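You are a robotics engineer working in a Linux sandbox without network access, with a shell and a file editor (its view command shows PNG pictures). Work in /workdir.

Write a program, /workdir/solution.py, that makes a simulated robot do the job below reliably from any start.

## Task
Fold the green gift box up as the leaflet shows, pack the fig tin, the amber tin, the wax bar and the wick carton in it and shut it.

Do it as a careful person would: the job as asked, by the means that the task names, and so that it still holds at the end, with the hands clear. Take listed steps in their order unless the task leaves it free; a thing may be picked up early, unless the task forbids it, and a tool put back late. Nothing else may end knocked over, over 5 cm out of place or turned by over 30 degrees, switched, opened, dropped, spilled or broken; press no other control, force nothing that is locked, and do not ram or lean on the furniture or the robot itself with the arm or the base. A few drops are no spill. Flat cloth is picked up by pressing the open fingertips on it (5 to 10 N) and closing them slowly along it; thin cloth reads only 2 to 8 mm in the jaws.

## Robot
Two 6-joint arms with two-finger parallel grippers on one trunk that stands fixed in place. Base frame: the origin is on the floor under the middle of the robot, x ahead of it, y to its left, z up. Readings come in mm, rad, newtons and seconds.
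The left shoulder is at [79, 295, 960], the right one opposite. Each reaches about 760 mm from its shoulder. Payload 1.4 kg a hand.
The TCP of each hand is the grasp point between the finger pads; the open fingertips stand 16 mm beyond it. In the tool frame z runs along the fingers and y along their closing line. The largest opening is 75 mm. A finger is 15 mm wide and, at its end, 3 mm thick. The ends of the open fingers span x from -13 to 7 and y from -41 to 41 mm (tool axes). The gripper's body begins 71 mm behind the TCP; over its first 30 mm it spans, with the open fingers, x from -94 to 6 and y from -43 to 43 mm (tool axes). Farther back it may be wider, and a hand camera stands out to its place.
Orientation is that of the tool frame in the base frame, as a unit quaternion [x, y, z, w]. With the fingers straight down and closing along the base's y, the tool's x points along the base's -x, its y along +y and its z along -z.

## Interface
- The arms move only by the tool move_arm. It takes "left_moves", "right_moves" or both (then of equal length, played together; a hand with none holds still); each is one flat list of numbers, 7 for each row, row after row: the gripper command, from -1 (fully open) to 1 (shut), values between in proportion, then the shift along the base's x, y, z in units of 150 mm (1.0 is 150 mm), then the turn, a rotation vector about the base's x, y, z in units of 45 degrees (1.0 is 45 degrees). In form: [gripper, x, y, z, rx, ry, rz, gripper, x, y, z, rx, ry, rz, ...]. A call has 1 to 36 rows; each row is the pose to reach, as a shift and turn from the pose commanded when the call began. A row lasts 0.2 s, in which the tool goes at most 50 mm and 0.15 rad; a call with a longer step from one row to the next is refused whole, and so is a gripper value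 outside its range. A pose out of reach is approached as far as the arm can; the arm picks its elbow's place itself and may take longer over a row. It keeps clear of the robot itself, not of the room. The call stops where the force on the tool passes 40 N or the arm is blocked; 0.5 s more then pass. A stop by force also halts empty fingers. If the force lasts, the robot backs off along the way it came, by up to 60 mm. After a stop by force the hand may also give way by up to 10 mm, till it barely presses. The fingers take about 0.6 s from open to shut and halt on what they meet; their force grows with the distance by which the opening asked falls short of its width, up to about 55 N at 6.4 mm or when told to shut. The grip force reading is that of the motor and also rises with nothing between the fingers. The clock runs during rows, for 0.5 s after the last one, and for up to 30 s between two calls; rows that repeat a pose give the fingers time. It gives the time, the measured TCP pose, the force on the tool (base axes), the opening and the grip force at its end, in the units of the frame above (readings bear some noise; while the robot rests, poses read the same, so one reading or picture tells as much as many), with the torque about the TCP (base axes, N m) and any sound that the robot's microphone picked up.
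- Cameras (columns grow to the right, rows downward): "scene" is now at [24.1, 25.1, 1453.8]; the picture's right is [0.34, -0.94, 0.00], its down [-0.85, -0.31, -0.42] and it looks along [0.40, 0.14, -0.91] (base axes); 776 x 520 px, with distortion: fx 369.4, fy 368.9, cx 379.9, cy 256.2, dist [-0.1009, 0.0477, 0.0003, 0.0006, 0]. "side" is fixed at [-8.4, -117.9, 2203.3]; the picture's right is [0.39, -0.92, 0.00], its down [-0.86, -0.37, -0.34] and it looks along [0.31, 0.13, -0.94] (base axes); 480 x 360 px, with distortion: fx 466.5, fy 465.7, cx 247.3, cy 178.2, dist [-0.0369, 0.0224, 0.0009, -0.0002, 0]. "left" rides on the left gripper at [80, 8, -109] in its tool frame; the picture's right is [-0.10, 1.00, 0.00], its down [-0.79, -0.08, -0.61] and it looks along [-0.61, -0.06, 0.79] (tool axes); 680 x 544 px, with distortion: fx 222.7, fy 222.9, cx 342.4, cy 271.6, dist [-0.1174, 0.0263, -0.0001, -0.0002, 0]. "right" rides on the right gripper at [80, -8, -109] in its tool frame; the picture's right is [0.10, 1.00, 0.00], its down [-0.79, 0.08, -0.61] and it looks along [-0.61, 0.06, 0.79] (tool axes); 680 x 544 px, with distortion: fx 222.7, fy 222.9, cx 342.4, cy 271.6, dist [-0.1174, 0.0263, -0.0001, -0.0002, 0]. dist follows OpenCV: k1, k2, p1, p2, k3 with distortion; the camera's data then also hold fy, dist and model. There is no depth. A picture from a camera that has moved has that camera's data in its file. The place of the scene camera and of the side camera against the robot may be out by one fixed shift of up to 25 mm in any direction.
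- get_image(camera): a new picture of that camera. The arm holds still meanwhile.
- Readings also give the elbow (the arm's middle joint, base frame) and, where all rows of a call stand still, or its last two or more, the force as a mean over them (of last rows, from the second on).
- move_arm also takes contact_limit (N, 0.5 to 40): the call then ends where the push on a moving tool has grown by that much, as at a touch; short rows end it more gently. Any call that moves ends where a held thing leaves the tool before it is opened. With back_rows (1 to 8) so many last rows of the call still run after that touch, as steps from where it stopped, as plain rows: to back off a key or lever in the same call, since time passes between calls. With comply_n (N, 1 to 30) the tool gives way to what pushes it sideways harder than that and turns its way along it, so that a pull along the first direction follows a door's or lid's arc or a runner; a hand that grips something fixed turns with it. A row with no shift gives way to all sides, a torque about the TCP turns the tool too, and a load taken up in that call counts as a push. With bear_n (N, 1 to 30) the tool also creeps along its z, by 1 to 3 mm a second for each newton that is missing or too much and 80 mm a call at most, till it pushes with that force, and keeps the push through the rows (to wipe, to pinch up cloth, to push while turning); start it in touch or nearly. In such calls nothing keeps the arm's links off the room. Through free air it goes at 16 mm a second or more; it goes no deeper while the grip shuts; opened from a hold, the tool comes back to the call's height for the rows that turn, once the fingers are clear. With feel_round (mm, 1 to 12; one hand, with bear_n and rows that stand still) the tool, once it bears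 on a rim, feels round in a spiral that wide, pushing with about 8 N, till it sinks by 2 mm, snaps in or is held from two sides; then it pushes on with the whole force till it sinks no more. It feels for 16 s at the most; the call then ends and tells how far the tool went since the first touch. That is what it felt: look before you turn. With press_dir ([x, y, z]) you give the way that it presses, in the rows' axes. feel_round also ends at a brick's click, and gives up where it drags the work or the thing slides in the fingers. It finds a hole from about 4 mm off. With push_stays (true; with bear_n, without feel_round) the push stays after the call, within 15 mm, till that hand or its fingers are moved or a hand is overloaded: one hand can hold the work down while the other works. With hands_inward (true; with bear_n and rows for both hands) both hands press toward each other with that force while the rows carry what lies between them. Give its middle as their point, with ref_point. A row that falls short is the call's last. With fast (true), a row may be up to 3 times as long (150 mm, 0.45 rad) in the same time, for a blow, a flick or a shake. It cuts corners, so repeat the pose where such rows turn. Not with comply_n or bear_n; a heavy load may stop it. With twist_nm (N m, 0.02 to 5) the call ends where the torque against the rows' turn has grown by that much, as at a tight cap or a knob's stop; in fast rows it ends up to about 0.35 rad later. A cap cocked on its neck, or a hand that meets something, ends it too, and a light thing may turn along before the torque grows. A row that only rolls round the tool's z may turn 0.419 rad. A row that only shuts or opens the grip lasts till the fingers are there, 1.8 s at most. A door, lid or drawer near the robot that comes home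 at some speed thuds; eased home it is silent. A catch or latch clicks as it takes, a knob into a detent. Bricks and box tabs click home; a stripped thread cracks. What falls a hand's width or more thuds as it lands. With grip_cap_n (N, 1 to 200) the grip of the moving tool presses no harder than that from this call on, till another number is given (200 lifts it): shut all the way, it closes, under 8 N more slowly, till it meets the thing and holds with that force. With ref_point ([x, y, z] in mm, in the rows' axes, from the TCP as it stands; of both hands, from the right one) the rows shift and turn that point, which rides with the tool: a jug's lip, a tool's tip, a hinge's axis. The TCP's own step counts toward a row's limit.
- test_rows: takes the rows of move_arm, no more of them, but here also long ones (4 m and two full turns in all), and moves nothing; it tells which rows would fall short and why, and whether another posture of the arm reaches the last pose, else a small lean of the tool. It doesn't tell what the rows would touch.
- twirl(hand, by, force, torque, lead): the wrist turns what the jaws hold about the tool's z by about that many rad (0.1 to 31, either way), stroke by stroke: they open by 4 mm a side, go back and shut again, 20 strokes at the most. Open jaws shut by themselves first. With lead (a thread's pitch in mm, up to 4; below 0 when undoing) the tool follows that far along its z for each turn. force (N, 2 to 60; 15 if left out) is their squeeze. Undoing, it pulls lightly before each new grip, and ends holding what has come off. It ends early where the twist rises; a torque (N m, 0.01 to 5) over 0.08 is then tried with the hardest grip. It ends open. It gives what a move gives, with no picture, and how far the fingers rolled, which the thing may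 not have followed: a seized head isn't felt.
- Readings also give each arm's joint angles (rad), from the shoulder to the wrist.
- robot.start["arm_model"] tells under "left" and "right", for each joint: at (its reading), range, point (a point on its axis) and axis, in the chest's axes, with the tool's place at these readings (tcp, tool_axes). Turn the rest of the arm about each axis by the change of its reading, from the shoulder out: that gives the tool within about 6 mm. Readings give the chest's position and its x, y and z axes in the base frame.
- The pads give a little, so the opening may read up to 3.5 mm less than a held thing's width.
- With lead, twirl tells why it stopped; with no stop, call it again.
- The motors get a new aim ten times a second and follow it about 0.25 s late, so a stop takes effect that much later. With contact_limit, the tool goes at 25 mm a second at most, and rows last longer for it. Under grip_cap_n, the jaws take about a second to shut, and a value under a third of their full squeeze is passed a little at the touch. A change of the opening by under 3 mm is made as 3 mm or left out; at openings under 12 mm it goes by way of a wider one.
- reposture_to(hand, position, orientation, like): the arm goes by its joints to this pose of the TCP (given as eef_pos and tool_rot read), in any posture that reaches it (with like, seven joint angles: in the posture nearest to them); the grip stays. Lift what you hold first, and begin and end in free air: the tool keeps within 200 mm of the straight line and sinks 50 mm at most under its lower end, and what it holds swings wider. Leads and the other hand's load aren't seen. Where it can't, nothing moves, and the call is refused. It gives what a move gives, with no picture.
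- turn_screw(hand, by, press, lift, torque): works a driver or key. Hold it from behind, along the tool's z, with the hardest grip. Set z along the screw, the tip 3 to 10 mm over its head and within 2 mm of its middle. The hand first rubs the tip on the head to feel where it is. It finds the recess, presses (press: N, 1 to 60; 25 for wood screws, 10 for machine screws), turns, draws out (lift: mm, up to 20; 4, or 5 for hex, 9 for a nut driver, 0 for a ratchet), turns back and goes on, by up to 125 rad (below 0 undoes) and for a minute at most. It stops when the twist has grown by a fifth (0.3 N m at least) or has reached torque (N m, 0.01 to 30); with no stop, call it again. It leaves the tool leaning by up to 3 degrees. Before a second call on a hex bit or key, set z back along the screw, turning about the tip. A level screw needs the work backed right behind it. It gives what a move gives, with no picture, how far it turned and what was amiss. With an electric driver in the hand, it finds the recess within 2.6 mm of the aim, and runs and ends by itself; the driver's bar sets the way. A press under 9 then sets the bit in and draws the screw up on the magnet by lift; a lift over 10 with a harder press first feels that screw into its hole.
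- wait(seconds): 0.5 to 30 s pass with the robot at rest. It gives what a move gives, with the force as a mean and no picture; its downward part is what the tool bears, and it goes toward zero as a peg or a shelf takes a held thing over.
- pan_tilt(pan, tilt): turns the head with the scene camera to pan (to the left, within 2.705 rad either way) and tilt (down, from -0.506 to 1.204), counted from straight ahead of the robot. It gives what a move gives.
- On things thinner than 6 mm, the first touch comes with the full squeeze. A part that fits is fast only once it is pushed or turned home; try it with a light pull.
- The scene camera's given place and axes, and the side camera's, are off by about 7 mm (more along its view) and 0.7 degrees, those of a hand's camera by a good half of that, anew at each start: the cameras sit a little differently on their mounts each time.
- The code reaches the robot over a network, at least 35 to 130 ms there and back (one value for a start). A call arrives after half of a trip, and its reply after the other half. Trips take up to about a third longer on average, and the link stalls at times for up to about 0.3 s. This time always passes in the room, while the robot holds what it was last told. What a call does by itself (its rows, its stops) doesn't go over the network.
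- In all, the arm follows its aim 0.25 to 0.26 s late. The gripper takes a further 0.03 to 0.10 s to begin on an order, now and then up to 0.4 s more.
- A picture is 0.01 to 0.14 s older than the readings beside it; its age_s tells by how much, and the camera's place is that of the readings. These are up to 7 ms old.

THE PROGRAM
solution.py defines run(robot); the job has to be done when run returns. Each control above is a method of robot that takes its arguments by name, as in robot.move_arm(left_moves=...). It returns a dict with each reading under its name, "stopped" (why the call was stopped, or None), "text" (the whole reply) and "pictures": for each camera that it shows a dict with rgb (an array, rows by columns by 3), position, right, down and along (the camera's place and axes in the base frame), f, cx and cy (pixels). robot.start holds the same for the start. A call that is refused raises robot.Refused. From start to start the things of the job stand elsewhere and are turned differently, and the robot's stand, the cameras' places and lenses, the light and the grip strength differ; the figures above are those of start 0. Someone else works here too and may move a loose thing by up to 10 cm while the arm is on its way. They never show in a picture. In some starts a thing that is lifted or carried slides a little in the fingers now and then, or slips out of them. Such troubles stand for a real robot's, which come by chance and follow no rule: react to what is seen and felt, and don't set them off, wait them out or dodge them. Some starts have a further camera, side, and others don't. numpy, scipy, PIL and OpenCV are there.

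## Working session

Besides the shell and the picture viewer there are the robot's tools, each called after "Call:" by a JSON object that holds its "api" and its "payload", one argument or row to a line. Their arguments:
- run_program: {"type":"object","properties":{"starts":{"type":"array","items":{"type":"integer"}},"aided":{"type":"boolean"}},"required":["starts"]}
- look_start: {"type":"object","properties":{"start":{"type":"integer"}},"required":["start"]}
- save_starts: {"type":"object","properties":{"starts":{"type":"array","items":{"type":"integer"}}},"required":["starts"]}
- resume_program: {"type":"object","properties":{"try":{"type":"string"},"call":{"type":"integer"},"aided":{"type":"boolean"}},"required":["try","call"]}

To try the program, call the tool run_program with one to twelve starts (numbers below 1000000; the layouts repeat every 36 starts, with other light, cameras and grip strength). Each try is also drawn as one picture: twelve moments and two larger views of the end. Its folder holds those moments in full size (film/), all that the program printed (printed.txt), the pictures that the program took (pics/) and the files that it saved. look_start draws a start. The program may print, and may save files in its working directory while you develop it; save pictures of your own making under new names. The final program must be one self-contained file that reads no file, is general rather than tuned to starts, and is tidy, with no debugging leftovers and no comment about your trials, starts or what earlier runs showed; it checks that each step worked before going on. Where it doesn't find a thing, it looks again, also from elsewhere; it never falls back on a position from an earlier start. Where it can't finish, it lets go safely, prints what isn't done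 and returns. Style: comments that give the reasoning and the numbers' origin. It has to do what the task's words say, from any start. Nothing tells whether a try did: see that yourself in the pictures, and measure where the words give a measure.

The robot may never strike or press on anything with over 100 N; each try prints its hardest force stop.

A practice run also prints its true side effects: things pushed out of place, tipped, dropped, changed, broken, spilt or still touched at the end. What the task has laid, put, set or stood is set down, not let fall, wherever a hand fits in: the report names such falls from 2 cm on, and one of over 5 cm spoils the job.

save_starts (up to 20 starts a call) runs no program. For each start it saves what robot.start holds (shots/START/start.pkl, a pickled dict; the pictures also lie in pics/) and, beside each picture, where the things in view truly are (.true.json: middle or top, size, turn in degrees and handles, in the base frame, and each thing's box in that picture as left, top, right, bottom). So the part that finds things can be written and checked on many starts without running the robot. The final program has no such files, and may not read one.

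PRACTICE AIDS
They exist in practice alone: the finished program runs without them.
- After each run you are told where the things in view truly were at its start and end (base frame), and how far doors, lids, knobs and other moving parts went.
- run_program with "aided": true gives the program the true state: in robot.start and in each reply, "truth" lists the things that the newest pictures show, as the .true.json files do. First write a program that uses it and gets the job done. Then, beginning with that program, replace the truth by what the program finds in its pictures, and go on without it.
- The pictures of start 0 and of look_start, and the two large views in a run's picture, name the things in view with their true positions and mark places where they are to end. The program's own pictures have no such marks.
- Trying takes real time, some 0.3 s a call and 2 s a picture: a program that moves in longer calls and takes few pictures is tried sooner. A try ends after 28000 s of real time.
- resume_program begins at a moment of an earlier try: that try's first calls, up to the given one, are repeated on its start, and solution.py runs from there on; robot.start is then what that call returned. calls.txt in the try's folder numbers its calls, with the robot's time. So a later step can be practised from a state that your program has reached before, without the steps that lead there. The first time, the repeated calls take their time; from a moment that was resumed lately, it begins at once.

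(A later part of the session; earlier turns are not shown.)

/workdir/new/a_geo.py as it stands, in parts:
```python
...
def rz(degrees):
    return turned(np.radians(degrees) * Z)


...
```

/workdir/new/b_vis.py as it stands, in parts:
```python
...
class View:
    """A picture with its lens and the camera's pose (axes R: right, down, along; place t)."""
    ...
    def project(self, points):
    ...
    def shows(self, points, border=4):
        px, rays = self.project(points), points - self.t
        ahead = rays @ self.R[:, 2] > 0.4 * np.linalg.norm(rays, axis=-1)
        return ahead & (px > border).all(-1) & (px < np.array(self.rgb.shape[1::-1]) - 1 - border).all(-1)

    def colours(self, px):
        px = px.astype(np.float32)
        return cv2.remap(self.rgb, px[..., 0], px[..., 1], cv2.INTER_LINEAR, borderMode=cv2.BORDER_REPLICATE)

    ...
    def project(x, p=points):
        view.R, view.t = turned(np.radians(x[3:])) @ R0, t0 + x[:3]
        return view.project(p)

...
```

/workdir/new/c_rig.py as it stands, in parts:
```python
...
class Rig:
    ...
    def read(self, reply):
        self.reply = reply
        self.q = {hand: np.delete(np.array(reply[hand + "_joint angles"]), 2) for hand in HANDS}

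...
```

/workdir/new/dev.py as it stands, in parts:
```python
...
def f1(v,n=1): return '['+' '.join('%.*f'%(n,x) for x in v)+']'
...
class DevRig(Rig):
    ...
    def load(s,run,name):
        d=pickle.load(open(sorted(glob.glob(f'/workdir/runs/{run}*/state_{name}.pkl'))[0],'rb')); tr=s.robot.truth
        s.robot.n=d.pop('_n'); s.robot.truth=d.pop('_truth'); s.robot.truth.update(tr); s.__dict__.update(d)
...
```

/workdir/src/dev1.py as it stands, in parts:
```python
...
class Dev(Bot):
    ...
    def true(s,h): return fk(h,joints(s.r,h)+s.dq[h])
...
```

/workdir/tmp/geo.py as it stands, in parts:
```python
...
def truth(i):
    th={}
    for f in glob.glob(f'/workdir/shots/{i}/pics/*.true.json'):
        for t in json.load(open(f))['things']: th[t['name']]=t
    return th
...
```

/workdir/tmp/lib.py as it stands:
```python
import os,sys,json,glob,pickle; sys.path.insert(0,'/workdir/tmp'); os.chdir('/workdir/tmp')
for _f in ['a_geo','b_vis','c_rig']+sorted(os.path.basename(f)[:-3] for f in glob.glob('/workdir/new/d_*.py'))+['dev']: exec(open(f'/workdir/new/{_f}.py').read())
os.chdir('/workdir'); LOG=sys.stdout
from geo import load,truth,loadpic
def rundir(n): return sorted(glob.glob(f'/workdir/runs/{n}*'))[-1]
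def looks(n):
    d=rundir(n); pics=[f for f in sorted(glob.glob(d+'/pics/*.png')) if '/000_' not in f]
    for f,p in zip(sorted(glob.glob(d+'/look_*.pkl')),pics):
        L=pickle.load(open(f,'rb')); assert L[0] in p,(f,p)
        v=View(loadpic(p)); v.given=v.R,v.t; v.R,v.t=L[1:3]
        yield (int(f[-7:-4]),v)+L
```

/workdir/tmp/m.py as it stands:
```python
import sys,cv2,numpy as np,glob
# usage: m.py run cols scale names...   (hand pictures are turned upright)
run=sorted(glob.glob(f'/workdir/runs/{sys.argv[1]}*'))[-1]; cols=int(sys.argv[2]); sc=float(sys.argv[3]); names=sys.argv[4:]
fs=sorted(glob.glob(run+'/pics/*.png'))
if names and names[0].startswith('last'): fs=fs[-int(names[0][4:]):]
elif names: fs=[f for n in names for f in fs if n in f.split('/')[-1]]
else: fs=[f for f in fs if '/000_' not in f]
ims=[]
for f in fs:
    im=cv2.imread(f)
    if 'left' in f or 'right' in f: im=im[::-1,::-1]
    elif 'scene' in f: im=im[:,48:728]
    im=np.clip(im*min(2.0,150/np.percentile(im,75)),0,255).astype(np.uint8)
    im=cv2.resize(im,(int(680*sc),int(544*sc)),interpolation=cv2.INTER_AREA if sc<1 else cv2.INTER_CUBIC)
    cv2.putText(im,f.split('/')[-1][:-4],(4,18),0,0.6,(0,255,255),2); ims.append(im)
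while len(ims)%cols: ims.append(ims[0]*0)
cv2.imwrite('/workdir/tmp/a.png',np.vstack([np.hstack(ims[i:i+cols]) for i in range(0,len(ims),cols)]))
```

```bash
cd /workdir; cat tmp/lay.py; cat tmp/geo.py | head -40; python - <<'E'
import cv2,numpy as np
ims=[]
for i in range(0,12):
    im=cv2.imread(f'shots/{i}/pics/000_scene.png')[20:400,100:700]
    im=cv2.resize(im,(480,304),interpolation=cv2.INTER_AREA); cv2.putText(im,str(i),(4,20),0,.7,(0,255,255),2); ims.append(im)
cv2.imwrite('tmp/a.png',np.vstack([np.hstack(ims[i:i+4]) for i in range(0,12,4)]))
E
```

```text
import sys; sys.path.insert(0,'/workdir/tmp')
from geo import *
ims=[]
for i in [int(a) for a in sys.argv[1:]]:
    s=load(i); p=s['pictures']['side' if 'side' in s['pictures'] else 'scene']
    im=ortho(p,(950,650,740),(0,-1,0),(-1,0,0),433,300,3)[...,::-1]
    im=np.clip(im*min(2.2,170/np.percentile(im,75)),0,255).astype(np.uint8).copy()
    for x in range(100,1000,100):
        for y in range(-600,700,100): cv2.circle(im,(int((650-y)/3),int((950-x)/3)),2 if y==0 or x==400 else 1,(0,0,255),-1)
    cv2.putText(im,str(i),(4,18),0,0.6,(0,255,255),2); ims.append(im)
cv2.imwrite('/workdir/tmp/a.png',np.vstack([np.hstack(ims[i:i+3]) for i in range(0,len(ims),3)]))
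import numpy as np, cv2, pickle, json, glob
def load(i): return pickle.load(open(f'/workdir/shots/{i}/start.pkl','rb'))
def truth(i):
    th={}
    for f in glob.glob(f'/workdir/shots/{i}/pics/*.true.json'):
        for t in json.load(open(f))['things']: th[t['name']]=t
    return th
def loadpic(path):
    p=json.load(open(path[:-4]+'.json'))
    for k in ['position','right','down','along','dist']: p[k]=np.array(p[k],float)
    p['rgb']=cv2.imread(path)[...,::-1].copy()
    return p
def project(p,X):
    X=np.asarray(X,float)-p['position']
    z=X@p['along']; x=X@p['right']/z; y=X@p['down']/z
    k1,k2,p1,p2,k3=p['dist']; r2=x*x+y*y
    s=1+k1*r2+k2*r2*r2+k3*r2**3
    xd=x*s+2*p1*x*y+p2*(r2+2*x*x); yd=y*s+p1*(r2+2*y*y)+2*p2*x*y
    return np.stack([p['f']*xd+p['cx'],p['fy']*yd+p['cy']],-1)
def rays(p,uv):
    uv=np.asarray(uv,float)
    xd=(uv[...,0]-p['cx'])/p['f']; yd=(uv[...,1]-p['cy'])/p['fy']
    x,y=xd.copy(),yd.copy(); k1,k2,p1,p2,k3=p['dist']
    for _ in range(20):
        r2=x*x+y*y; s=1+k1*r2+k2*r2*r2+k3*r2**3
        x=(xd-2*p1*x*y-p2*(r2+2*x*x))/s; y=(yd-p1*(r2+2*y*y)-2*p2*x*y)/s
    return x[...,None]*p['right']+y[...,None]*p['down']+p['along']
def onplane(p,uv,z):
    d=rays(p,uv); t=(z-p['position'][2])/d[...,2]
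    return p['position']+d*t[...,None]
def ortho(p,o,ex,ey,w,h,s):
    u,v=np.meshgrid(np.arange(w),np.arange(h))
    X=np.asarray(o,float)+(u[...,None]*np.asarray(ex)+v[...,None]*np.asarray(ey))*s
    m=project(p,X).astype(np.float32)
    return cv2.remap(p['rgb'],m[...,0],m[...,1],cv2.INTER_CUBIC)
```

View /workdir/tmp/a.png

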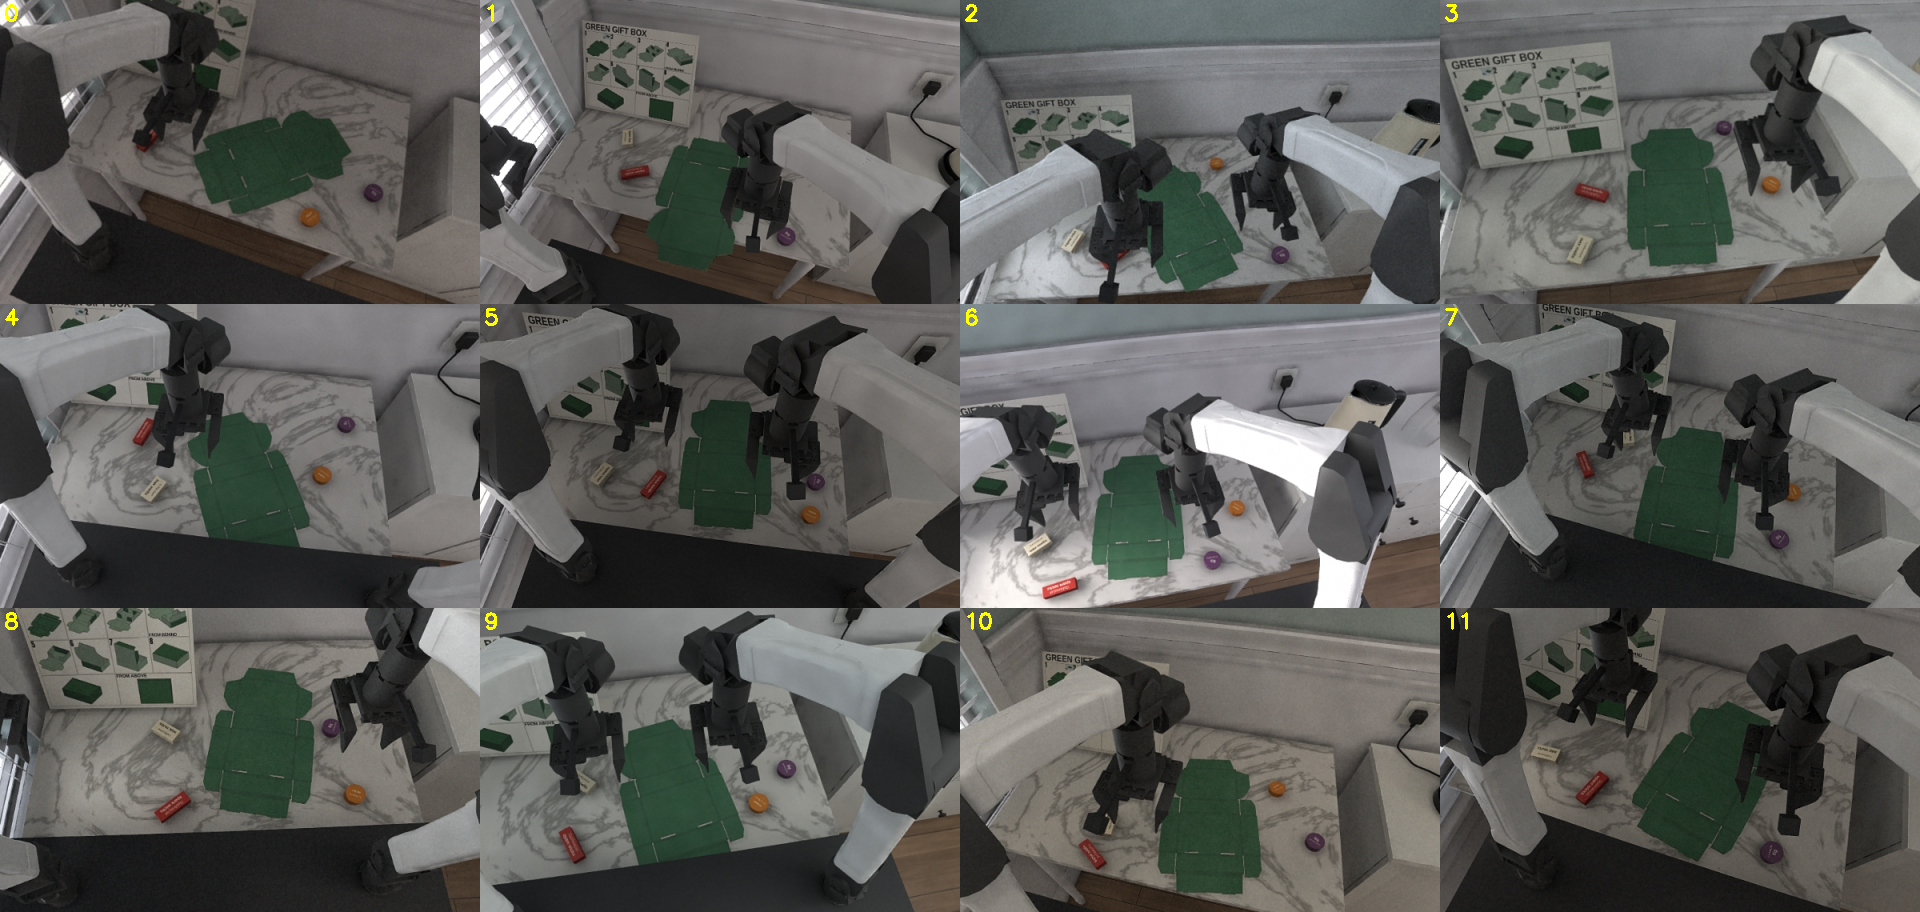

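```bash
cd /workdir; cat > tmp/t3.py <<'E'
import sys; sys.path.insert(0,'/workdir/tmp')
from geo import *
from collections import Counter
C=Counter()
for i in range(36):
    for n in truth(i): C[n if 'slat' not in n else 'slat '+n.split(' of ')[-1]]+=1
print([(k,v) for k,v in C.items() if 'green' not in k])
for i in (0,3,8):
    T=truth(i)
    for n,t in T.items():
        if 'green' not in n and 'slat' not in n and 'tin' not in n and 'wax' not in n and 'wick' not in n: print(i,{k:v for k,v in t.items() if k!='box'})
E
python tmp/t3.py | cut -c1-400; cat tmp/dry.py; cat D; cat tmp/e_park.py | head -5
```

```text
[('fig tin', 36), ('amber tin', 36), ('wax bar', 36), ('wick carton', 36), ('kettle switch', 2), ('kettle lid', 1), ('slat the second blind', 30)]
0 {'name': 'kettle switch', 'centre': [557.0, -737.0, 838.0], 'handles': [[553.0, -740.0, 842.0]], 'moves': 'turns', 'axis': [0.5, -0.87, 0.0], 'pivot': [591.0, -718.0, 838.0], 'now': 0.0, 'shut_open': [0.0, 14.0]}
0 {'name': 'kettle lid', 'centre': [655.0, -685.0, 1015.0], 'handles': [[654.0, -669.0, 1038.0]], 'moves': 'turns', 'axis': [1.0, 0.0, 0.0], 'pivot': [654.0, -744.0, 1015.0], 'now': -0.0, 'shut_open': [0.0, 82.0]}
exec(open("/workdir/tmp/lib.py").read())
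class Dry(Rig):
    """No robot: tells the least joint leeway and room of all rows."""
    def __init__(s,x,y,yaw,**folds):
        s.x=np.zeros(36); s.P=np.eye(36); s.x[BOX]=x,y,0,0,0,np.radians(yaw); s.folds={**dict.fromkeys(FOLDS,13.),**{k.replace('_',' '):v for k,v in folds.items()}}
        s.aim={h:(np.array([360,SIDE[h]*230,870.]),rx(-20*SIDE[h])@DOWN,75,np.zeros(6)) for h in HANDS}; s.clear()
    def clear(s): s.m=9; s.rm=999; s.worst=None; s.k=0
    def pose(s,h,x=None): return s.aim[h][:2]
    def look(s,*a,**k): return True
    def picture(s,*a): pass
    def save(s,*a): pass
    def move(s,ways,step=30,turn=.11,**k):
        s.k+=1
        for h,rows in s.sample(ways,40,.3).items():
            for p,R,*_ in rows:
                m=leeway(h,p,R)
                if m<s.m:
                    q=inverse(h,p,R); s.m=m; s.worst='%d%s%s'%(s.k,h[0],'x' if q is None else np.minimum(q-JOINT_LOW,JOINT_HIGH-q).argmin()+1)
                s.rm=min(s.rm,room(p,R))
            if rows: s.aim[h]=rows[-1]
def tab(name,f,poses,**folds):
    out=[]
    for p in poses:
        r=Dry(*p,**folds); f(r); out.append('%5.2f/%-3d %-5s'%(r.m,r.rm,r.worst))
    print('%-16s'%name,*out)
#!/usr/bin/env python3
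exec(open("/workdir/tmp/dry.py").read())
class D2(Dry):
    def move(s,ways,**k):
        m,rm=s.m,s.rm; s.m,s.rm=9,999; Dry.move(s,ways,**k)
        if s.m<.1 or s.rm<5: print('move',s.k,'leeway %.2f'%s.m,s.worst,'room %.0f'%s.rm)
        s.m,s.rm=min(m,s.m),min(rm,s.rm)
    def settle(s,*a): pass
    def jump(s,h,w): s.aim[h]=(*w[:2],*s.aim[h][2:])
    reply={}
    def tfolds(s): return {}
    def angles(s): return ''
    def opening(s,h): return s.aim[h][2]
    def force(s,h): return np.zeros(3)
def start(robot,state):
    global RIG
    RIG=r=D2(0,0,0); d=pickle.load(open(sorted(glob.glob(f'/workdir/runs/{state[0]}*/state_{state[1]}.pkl'))[0],'rb'))
    r.x,r.aim,r.folds=d['x'],d['aim'],d['folds']; r.robot=type('o',(),{'truth':d['_truth'],'wait':lambda **k:0}); r.read=lambda x:0; return r
def log(*a): pass
exec(open('tmp/e_lib.py').read()); exec(open('tmp/e.py').read())
try: run(None)
finally: print('dry: moves',RIG.k,'leeway %.2f room %.0f'%(RIG.m,RIG.rm))
def tpark(r,h,*a):
    for k in range(3):
        try: return tpark1(r,h,*a)
        except Blocked: Hand(r,h).grip(60); Hand(r,h).go(*Hand(r,h).rise(),grip_cap_n=200); r.picture(h)
def tpark1(r,h,name,x,y):
```

```bash
cd /workdir; cat > tmp/t4.py <<'E'
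exec(open('/workdir/tmp/lib.py').read())
ims=[]
for i in (3,1,8,6):
    v=View(load(i)['pictures']['scene']); r,g,b=np.moveaxis(v.rgb,-1,0); L=v.rgb.mean(-1)+10
    yel=cv2.GaussianBlur(((r+g)/2-b)/L,(0,0),1)
    a=np.clip(v.rgb*min(2.2,150/np.percentile(v.rgb,75)),0,255).astype(np.uint8)[...,::-1]
    y=cv2.applyColorMap(np.clip(128+yel*600,0,255).astype(np.uint8),cv2.COLORMAP_JET)
    ims.append(np.vstack([a[20:330,90:570],y[20:330,90:570]]))
cv2.imwrite('tmp/a.png',np.hstack(ims))
E
python tmp/t4.py
```

```text
(no output)
```

View /workdir/tmp/a.png

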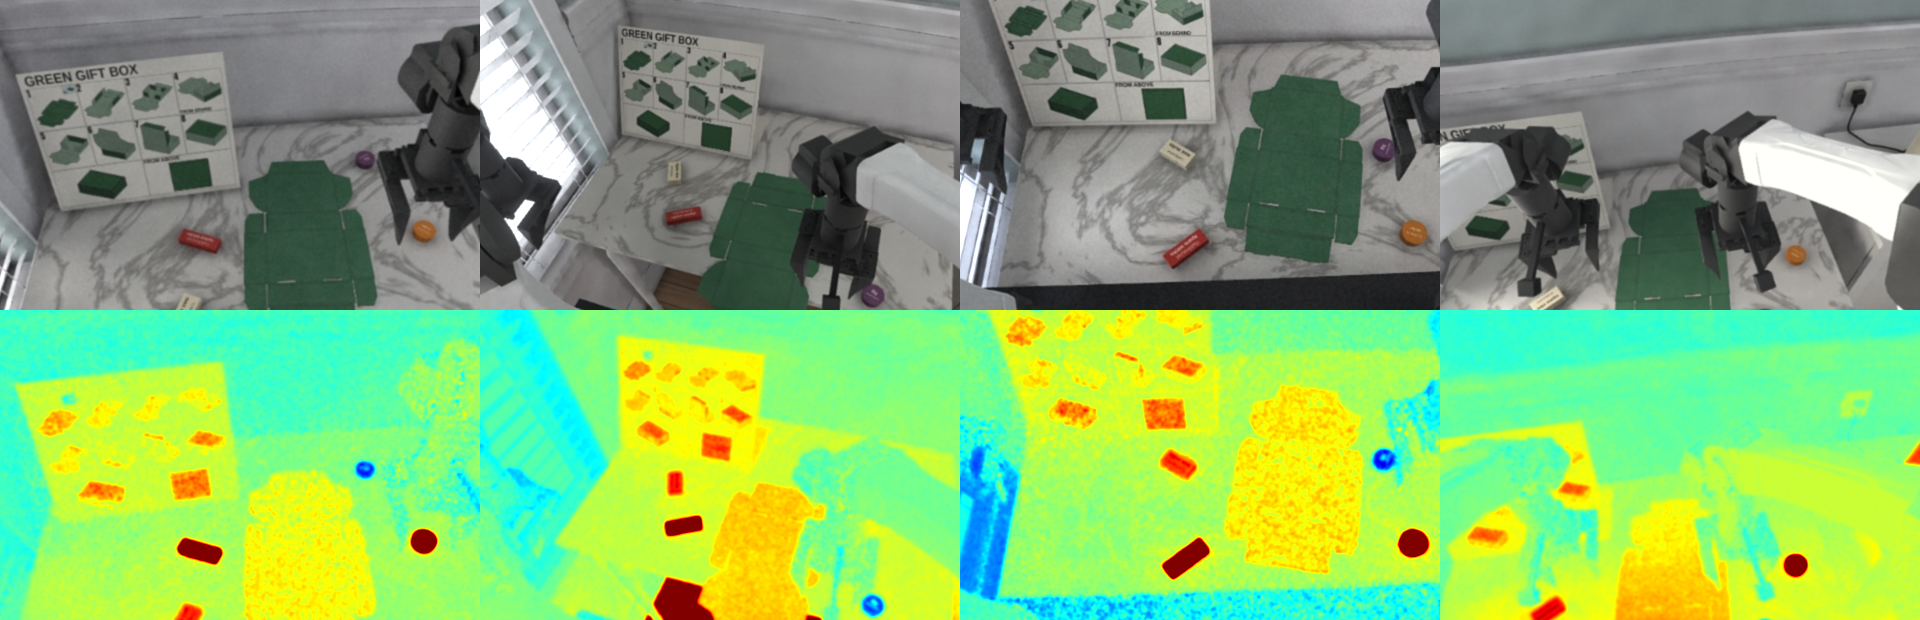

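```bash
cd /workdir; cat > tmp/t4.py <<'E'
exec(open('/workdir/tmp/lib.py').read())
ims=[]
for i in (1,3,4,6,8,14,25,34,31,16,12,0):
    v=View(load(i)['pictures']['scene'])
    xs,ys=np.arange(1000,50,-3.),np.arange(800,-640,-3.)
    P=np.stack([*np.meshgrid(xs,ys,indexing='ij'),np.full((len(xs),len(ys)),740.)],-1)
    im=v.colours(v.project(P))*v.shows(P)[...,None]
    im=np.clip(im*min(2.2,170/np.percentile(im,75)),0,255).astype(np.uint8)[...,::-1].copy()
    for x in range(100,1000,100):
        for y in range(-600,800,100): cv2.circle(im,(int((800-y)/3),int((1000-x)/3)),2 if y==0 or x==400 else 1,(0,0,255),-1)
    cv2.putText(im,str(i),(4,18),0,0.6,(0,255,255),2); ims.append(im)
cv2.imwrite('/workdir/tmp/a.png',np.vstack([np.hstack(ims[i:i+4]) for i in range(0,len(ims),4)]))
E
python tmp/t4.py
```

```text
(no output)
```

View /workdir/tmp/a.png

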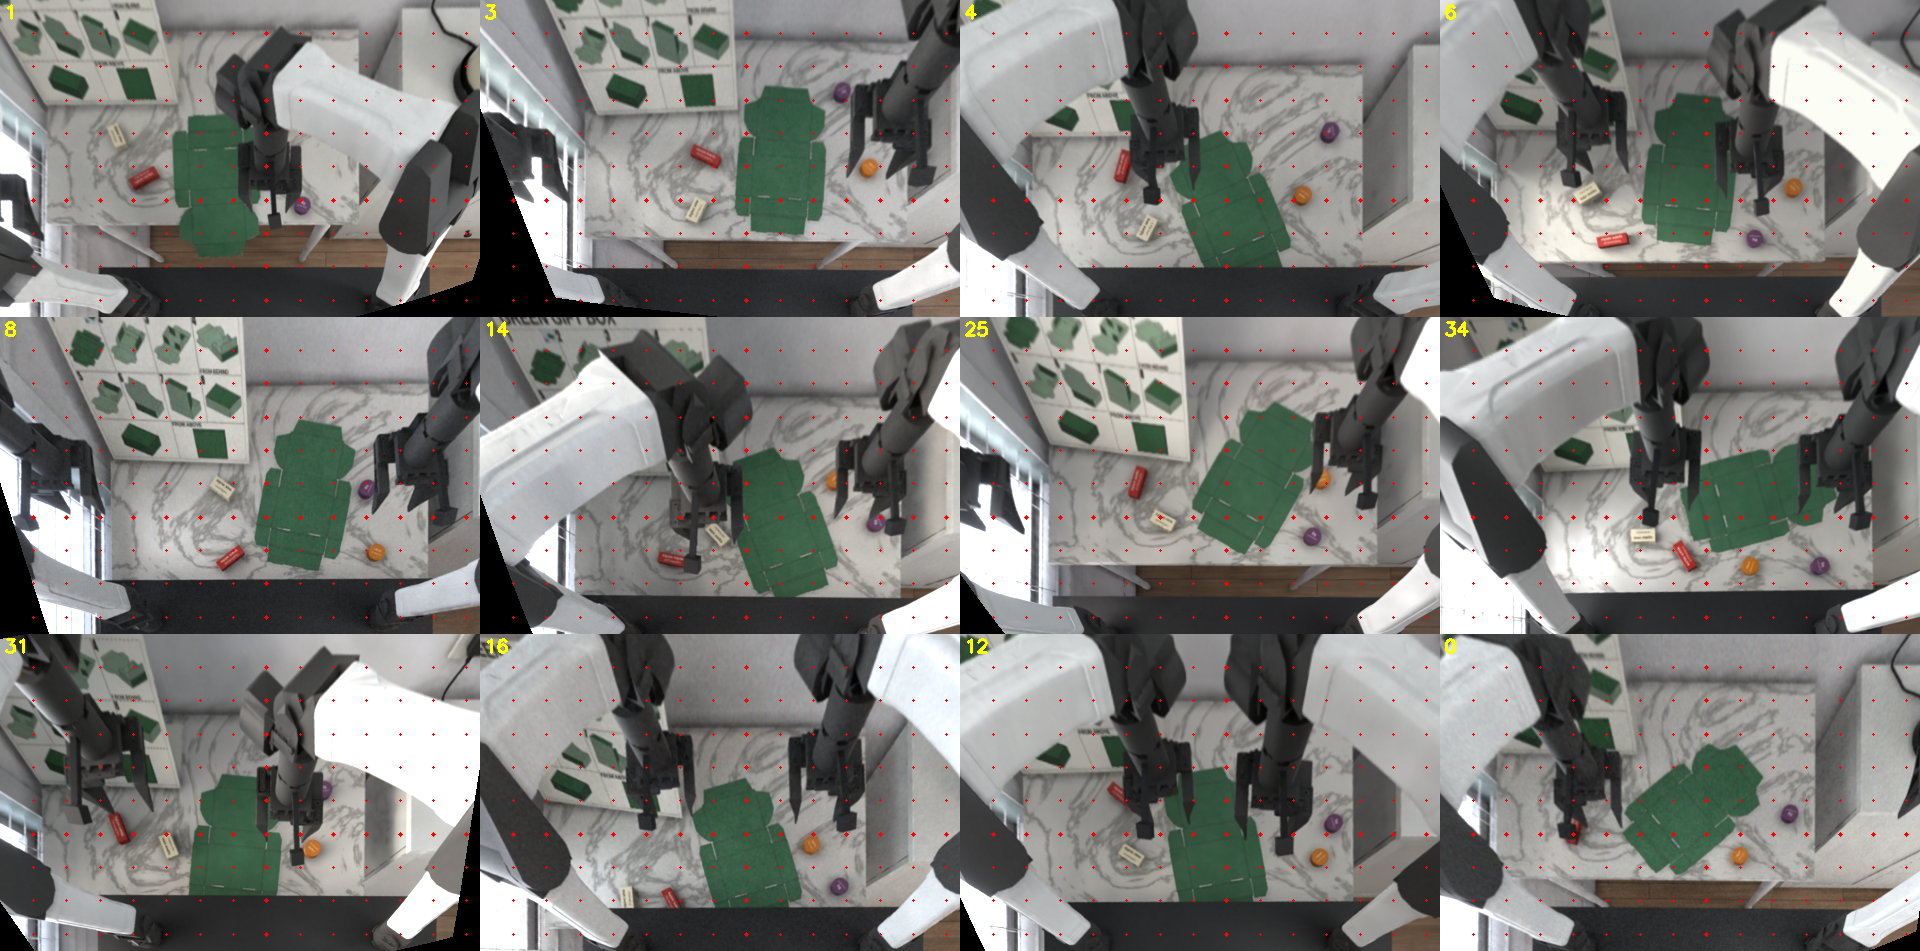

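```bash
cd /workdir; cat > tmp/t5.py <<'E'
exec(open('/workdir/tmp/lib.py').read())
import matplotlib; matplotlib.use('Agg')
E
python tmp/t5.py 2>&1 | tail -1; cat > tmp/t5.py <<'E'
exec(open('/workdir/tmp/lib.py').read())
np.set_printoptions(formatter={'float':lambda x:'%.2f'%x})
S={}; crops=[]
for i in range(36):
    d=load(i)
    for cam,p in d['pictures'].items():
        if cam=='side': continue
        v=View(p); T={t['name']:t for t in json.load(open(f'shots/{i}/pics/000_{cam}.true.json'))['things']}
        for n in ('fig tin','amber tin','wax bar','wick carton'):
            if n in T and 'box' in T[n]:
                l,t,r,b=T[n]['box']
                if l<0 or t<0 or r>=v.rgb.shape[1] or b>=v.rgb.shape[0]: continue
                w,h=r-l,b-t; c=v.rgb[t+h//3:b-h//3+1,l+w//3:r-w//3+1].reshape(-1,3)
                ring=v.rgb[max(t-8,0):b+8,max(l-8,0):r+8].mean(-1); m=np.median(c,0)
                S.setdefault(n,[]).append([*m/m.mean(),m.mean()/np.percentile(ring,75),m.mean()])
                if cam!='scene' and w>35 and len(crops)<40: crops.append(cv2.resize(np.clip(v.rgb[max(t-6,0):b+6,max(l-6,0):r+6]*170/np.percentile(ring,75),0,255).astype(np.uint8),(120,100))[...,::-1])
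for n,s in S.items(): print(n,len(s)); print(np.percentile(s,[5,15,50,85,95],axis=0))
while len(crops)%10: crops.append(crops[0]*0)
cv2.imwrite('tmp/a.png',np.vstack([np.hstack(crops[i:i+10]) for i in range(0,len(crops),10)]))
E
python tmp/t5.py; ls runs/078*/pics | tail -22 | tr '\n' ' '
```

```text
ModuleNotFoundError: No module named 'matplotlib'
fig tin 101
[[1.08 0.79 1.06 0.51 51.03]
 [1.09 0.80 1.07 0.54 58.25]
 [1.10 0.82 1.08 0.60 67.49]
 [1.11 0.84 1.10 0.67 79.89]
 [1.12 0.85 1.11 0.73 87.44]]
amber tin 97
[[1.49 0.96 0.45 0.66 62.41]
 [1.50 0.97 0.46 0.68 73.83]
 [1.54 0.97 0.49 0.73 83.28]
 [1.56 0.98 0.52 0.78 96.03]
 [1.58 0.99 0.53 0.81 104.30]]
wick carton 102
[[1.18 0.71 0.65 0.57 41.67]
 [1.43 0.73 0.67 0.59 55.52]
 [1.54 0.76 0.71 0.67 71.58]
 [1.59 0.80 0.78 0.76 101.99]
 [1.64 0.92 0.91 0.87 141.47]]
wax bar 101
[[1.03 1.01 0.88 0.92 81.49]
 [1.05 1.02 0.89 0.99 102.98]
 [1.07 1.03 0.91 1.04 130.46]
 [1.08 1.03 0.93 1.09 167.49]
 [1.09 1.03 0.96 1.14 204.60]]
378_right.json 378_right.png 379_scene.json 379_scene.png 384_right.json 384_right.png 389_right.json 389_right.png 391_scene.json 391_scene.png 396_left.json 396_left.png 401_left.json 401_left.png 402_scene.json 402_scene.png 407_left.json 407_left.png 412_left.json 412_left.png 414_scene.json 414_scene.png 
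```

```bash
cd /workdir; python tmp/m.py 080 4 0.6 last12
```

```text
(no output)
```

View /workdir/tmp/a.png

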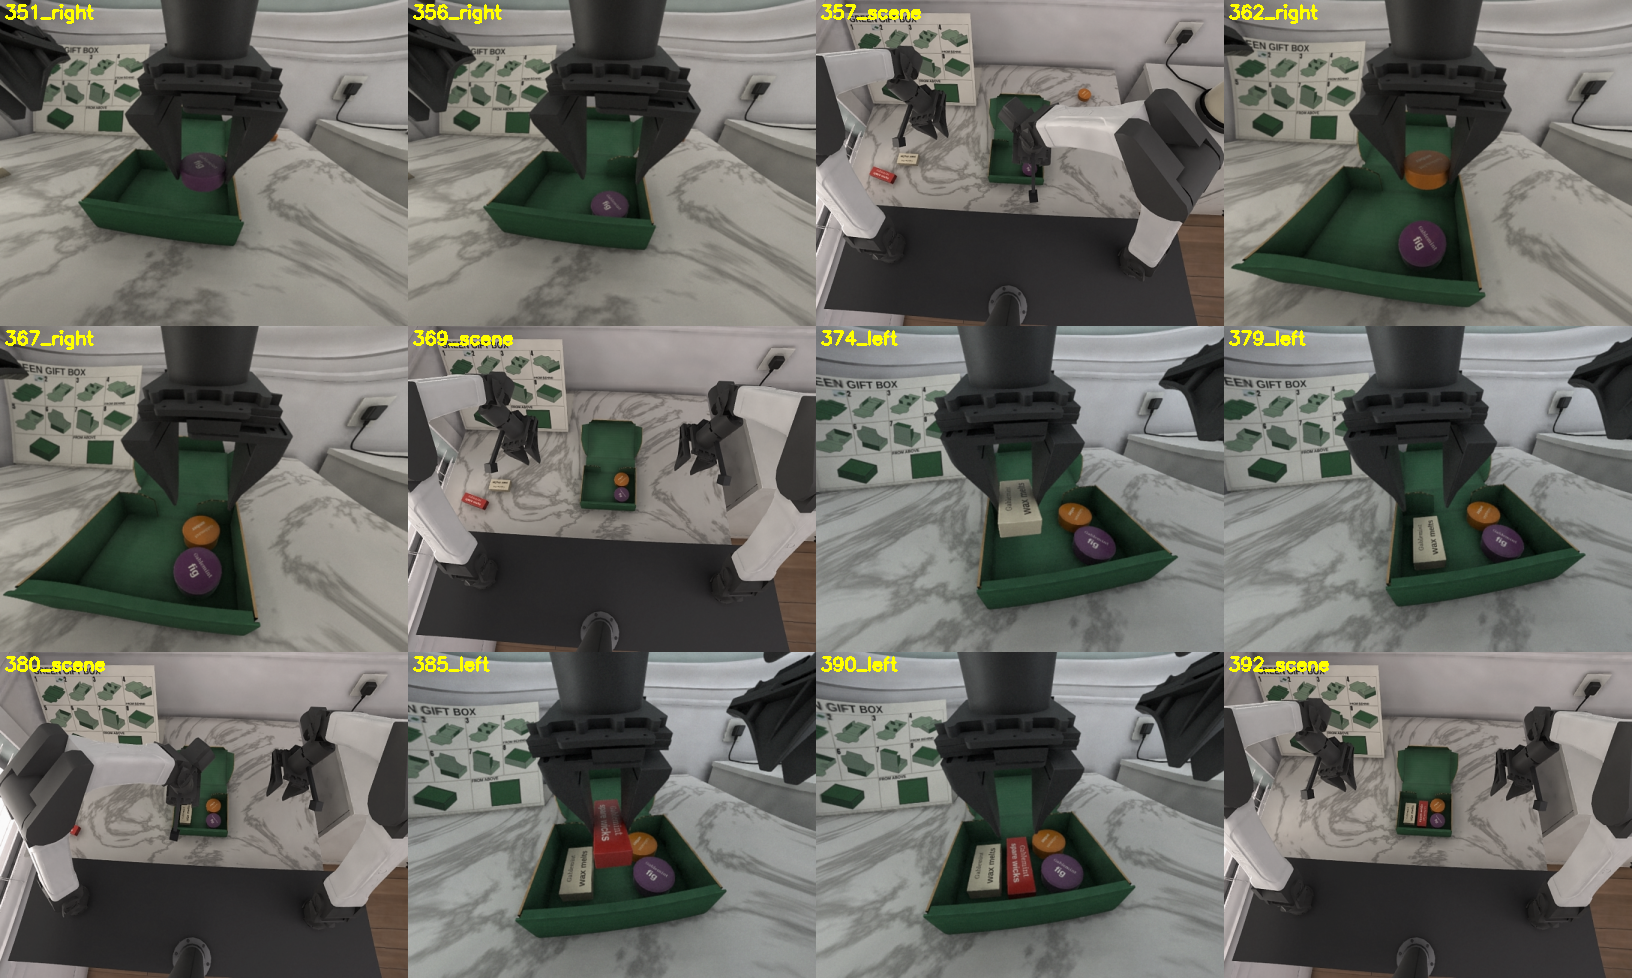

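```bash
cd /workdir; cat > tmp/t6.py <<'E'
exec(open('/workdir/tmp/lib.py').read())
from scipy.optimize import least_squares
out=[]
for i,px in ((3,[(105,88),(312,72),(331,208),(148,229)]),(1,[(226,46),(374,64),(363,178),(232,152)])):
    v=View(load(i)['pictures']['scene'])
    def P(x,s,t): return np.array([x[0],x[1],740])+np.stack([t*np.sin(np.radians(x[3])),s,t*np.cos(np.radians(x[3]))],-1)@rz(x[2]).T
    r=least_squares(lambda x:(v.project(P(x,np.array([1,0,0,1])*x[4],np.array([1,1,0,0])*x[5]))-px).ravel(),[650,50,0,30,420,297]); print(f1(r.x),f1(r.fun))
    t,s=np.meshgrid(np.arange(330,-20,-.5),np.arange(450,-20,-.5),indexing='ij')
    im=v.colours(v.project(P(r.x,s,t))); g=(im[...,1]-im[...,0])/(im[...,1]+im[...,0]+10)>.07
    n,l,st,c=cv2.connectedComponentsWithStats(g.astype(np.uint8))
    print([(int(450-c[k][0]/2),int(330-c[k][1]/2),int(st[k][2]/2),int(st[k][3]/2),int(st[k][4]/4)) for k in range(1,n) if st[k][4]>1500])
    out.append(np.clip(im*1.5,0,255).astype(np.uint8)[...,::-1])
cv2.imwrite('tmp/a.png',cv2.resize(np.hstack(out),None,fx=.55,fy=.55))
E
python tmp/t6.py
```

```text
[665.5 29.3 0.0 31.5 428.2 304.7] [0.1 1.9 1.1 -2.1 -1.4 1.1 0.0 -0.9]
[(56, 231, 81, 45, 1887), (163, 224, 76, 47, 1767), (266, 222, 75, 47, 1947), (368, 212, 87, 53, 2836), (163, 139, 70, 65, 2617), (58, 141, 83, 53, 2800), (263, 127, 68, 64, 1835), (361, 132, 79, 55, 2172), (108, 47, 87, 68, 5578), (312, 45, 107, 67, 4879)]
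[698.5 264.3 1.0 28.6 400.6 283.1] [-0.2 -0.6 0.6 0.7 -0.6 -0.8 0.2 0.7]
[(52, 216, 75, 42, 1467), (249, 212, 67, 43, 1436), (155, 212, 65, 42, 1349), (343, 205, 77, 47, 2372), (155, 132, 61, 62, 1563), (341, 129, 68, 50, 1420), (58, 130, 78, 49, 2377), (252, 109, 53, 26, 752), (299, 44, 97, 66, 4288), (108, 37, 83, 65, 5264)]
```

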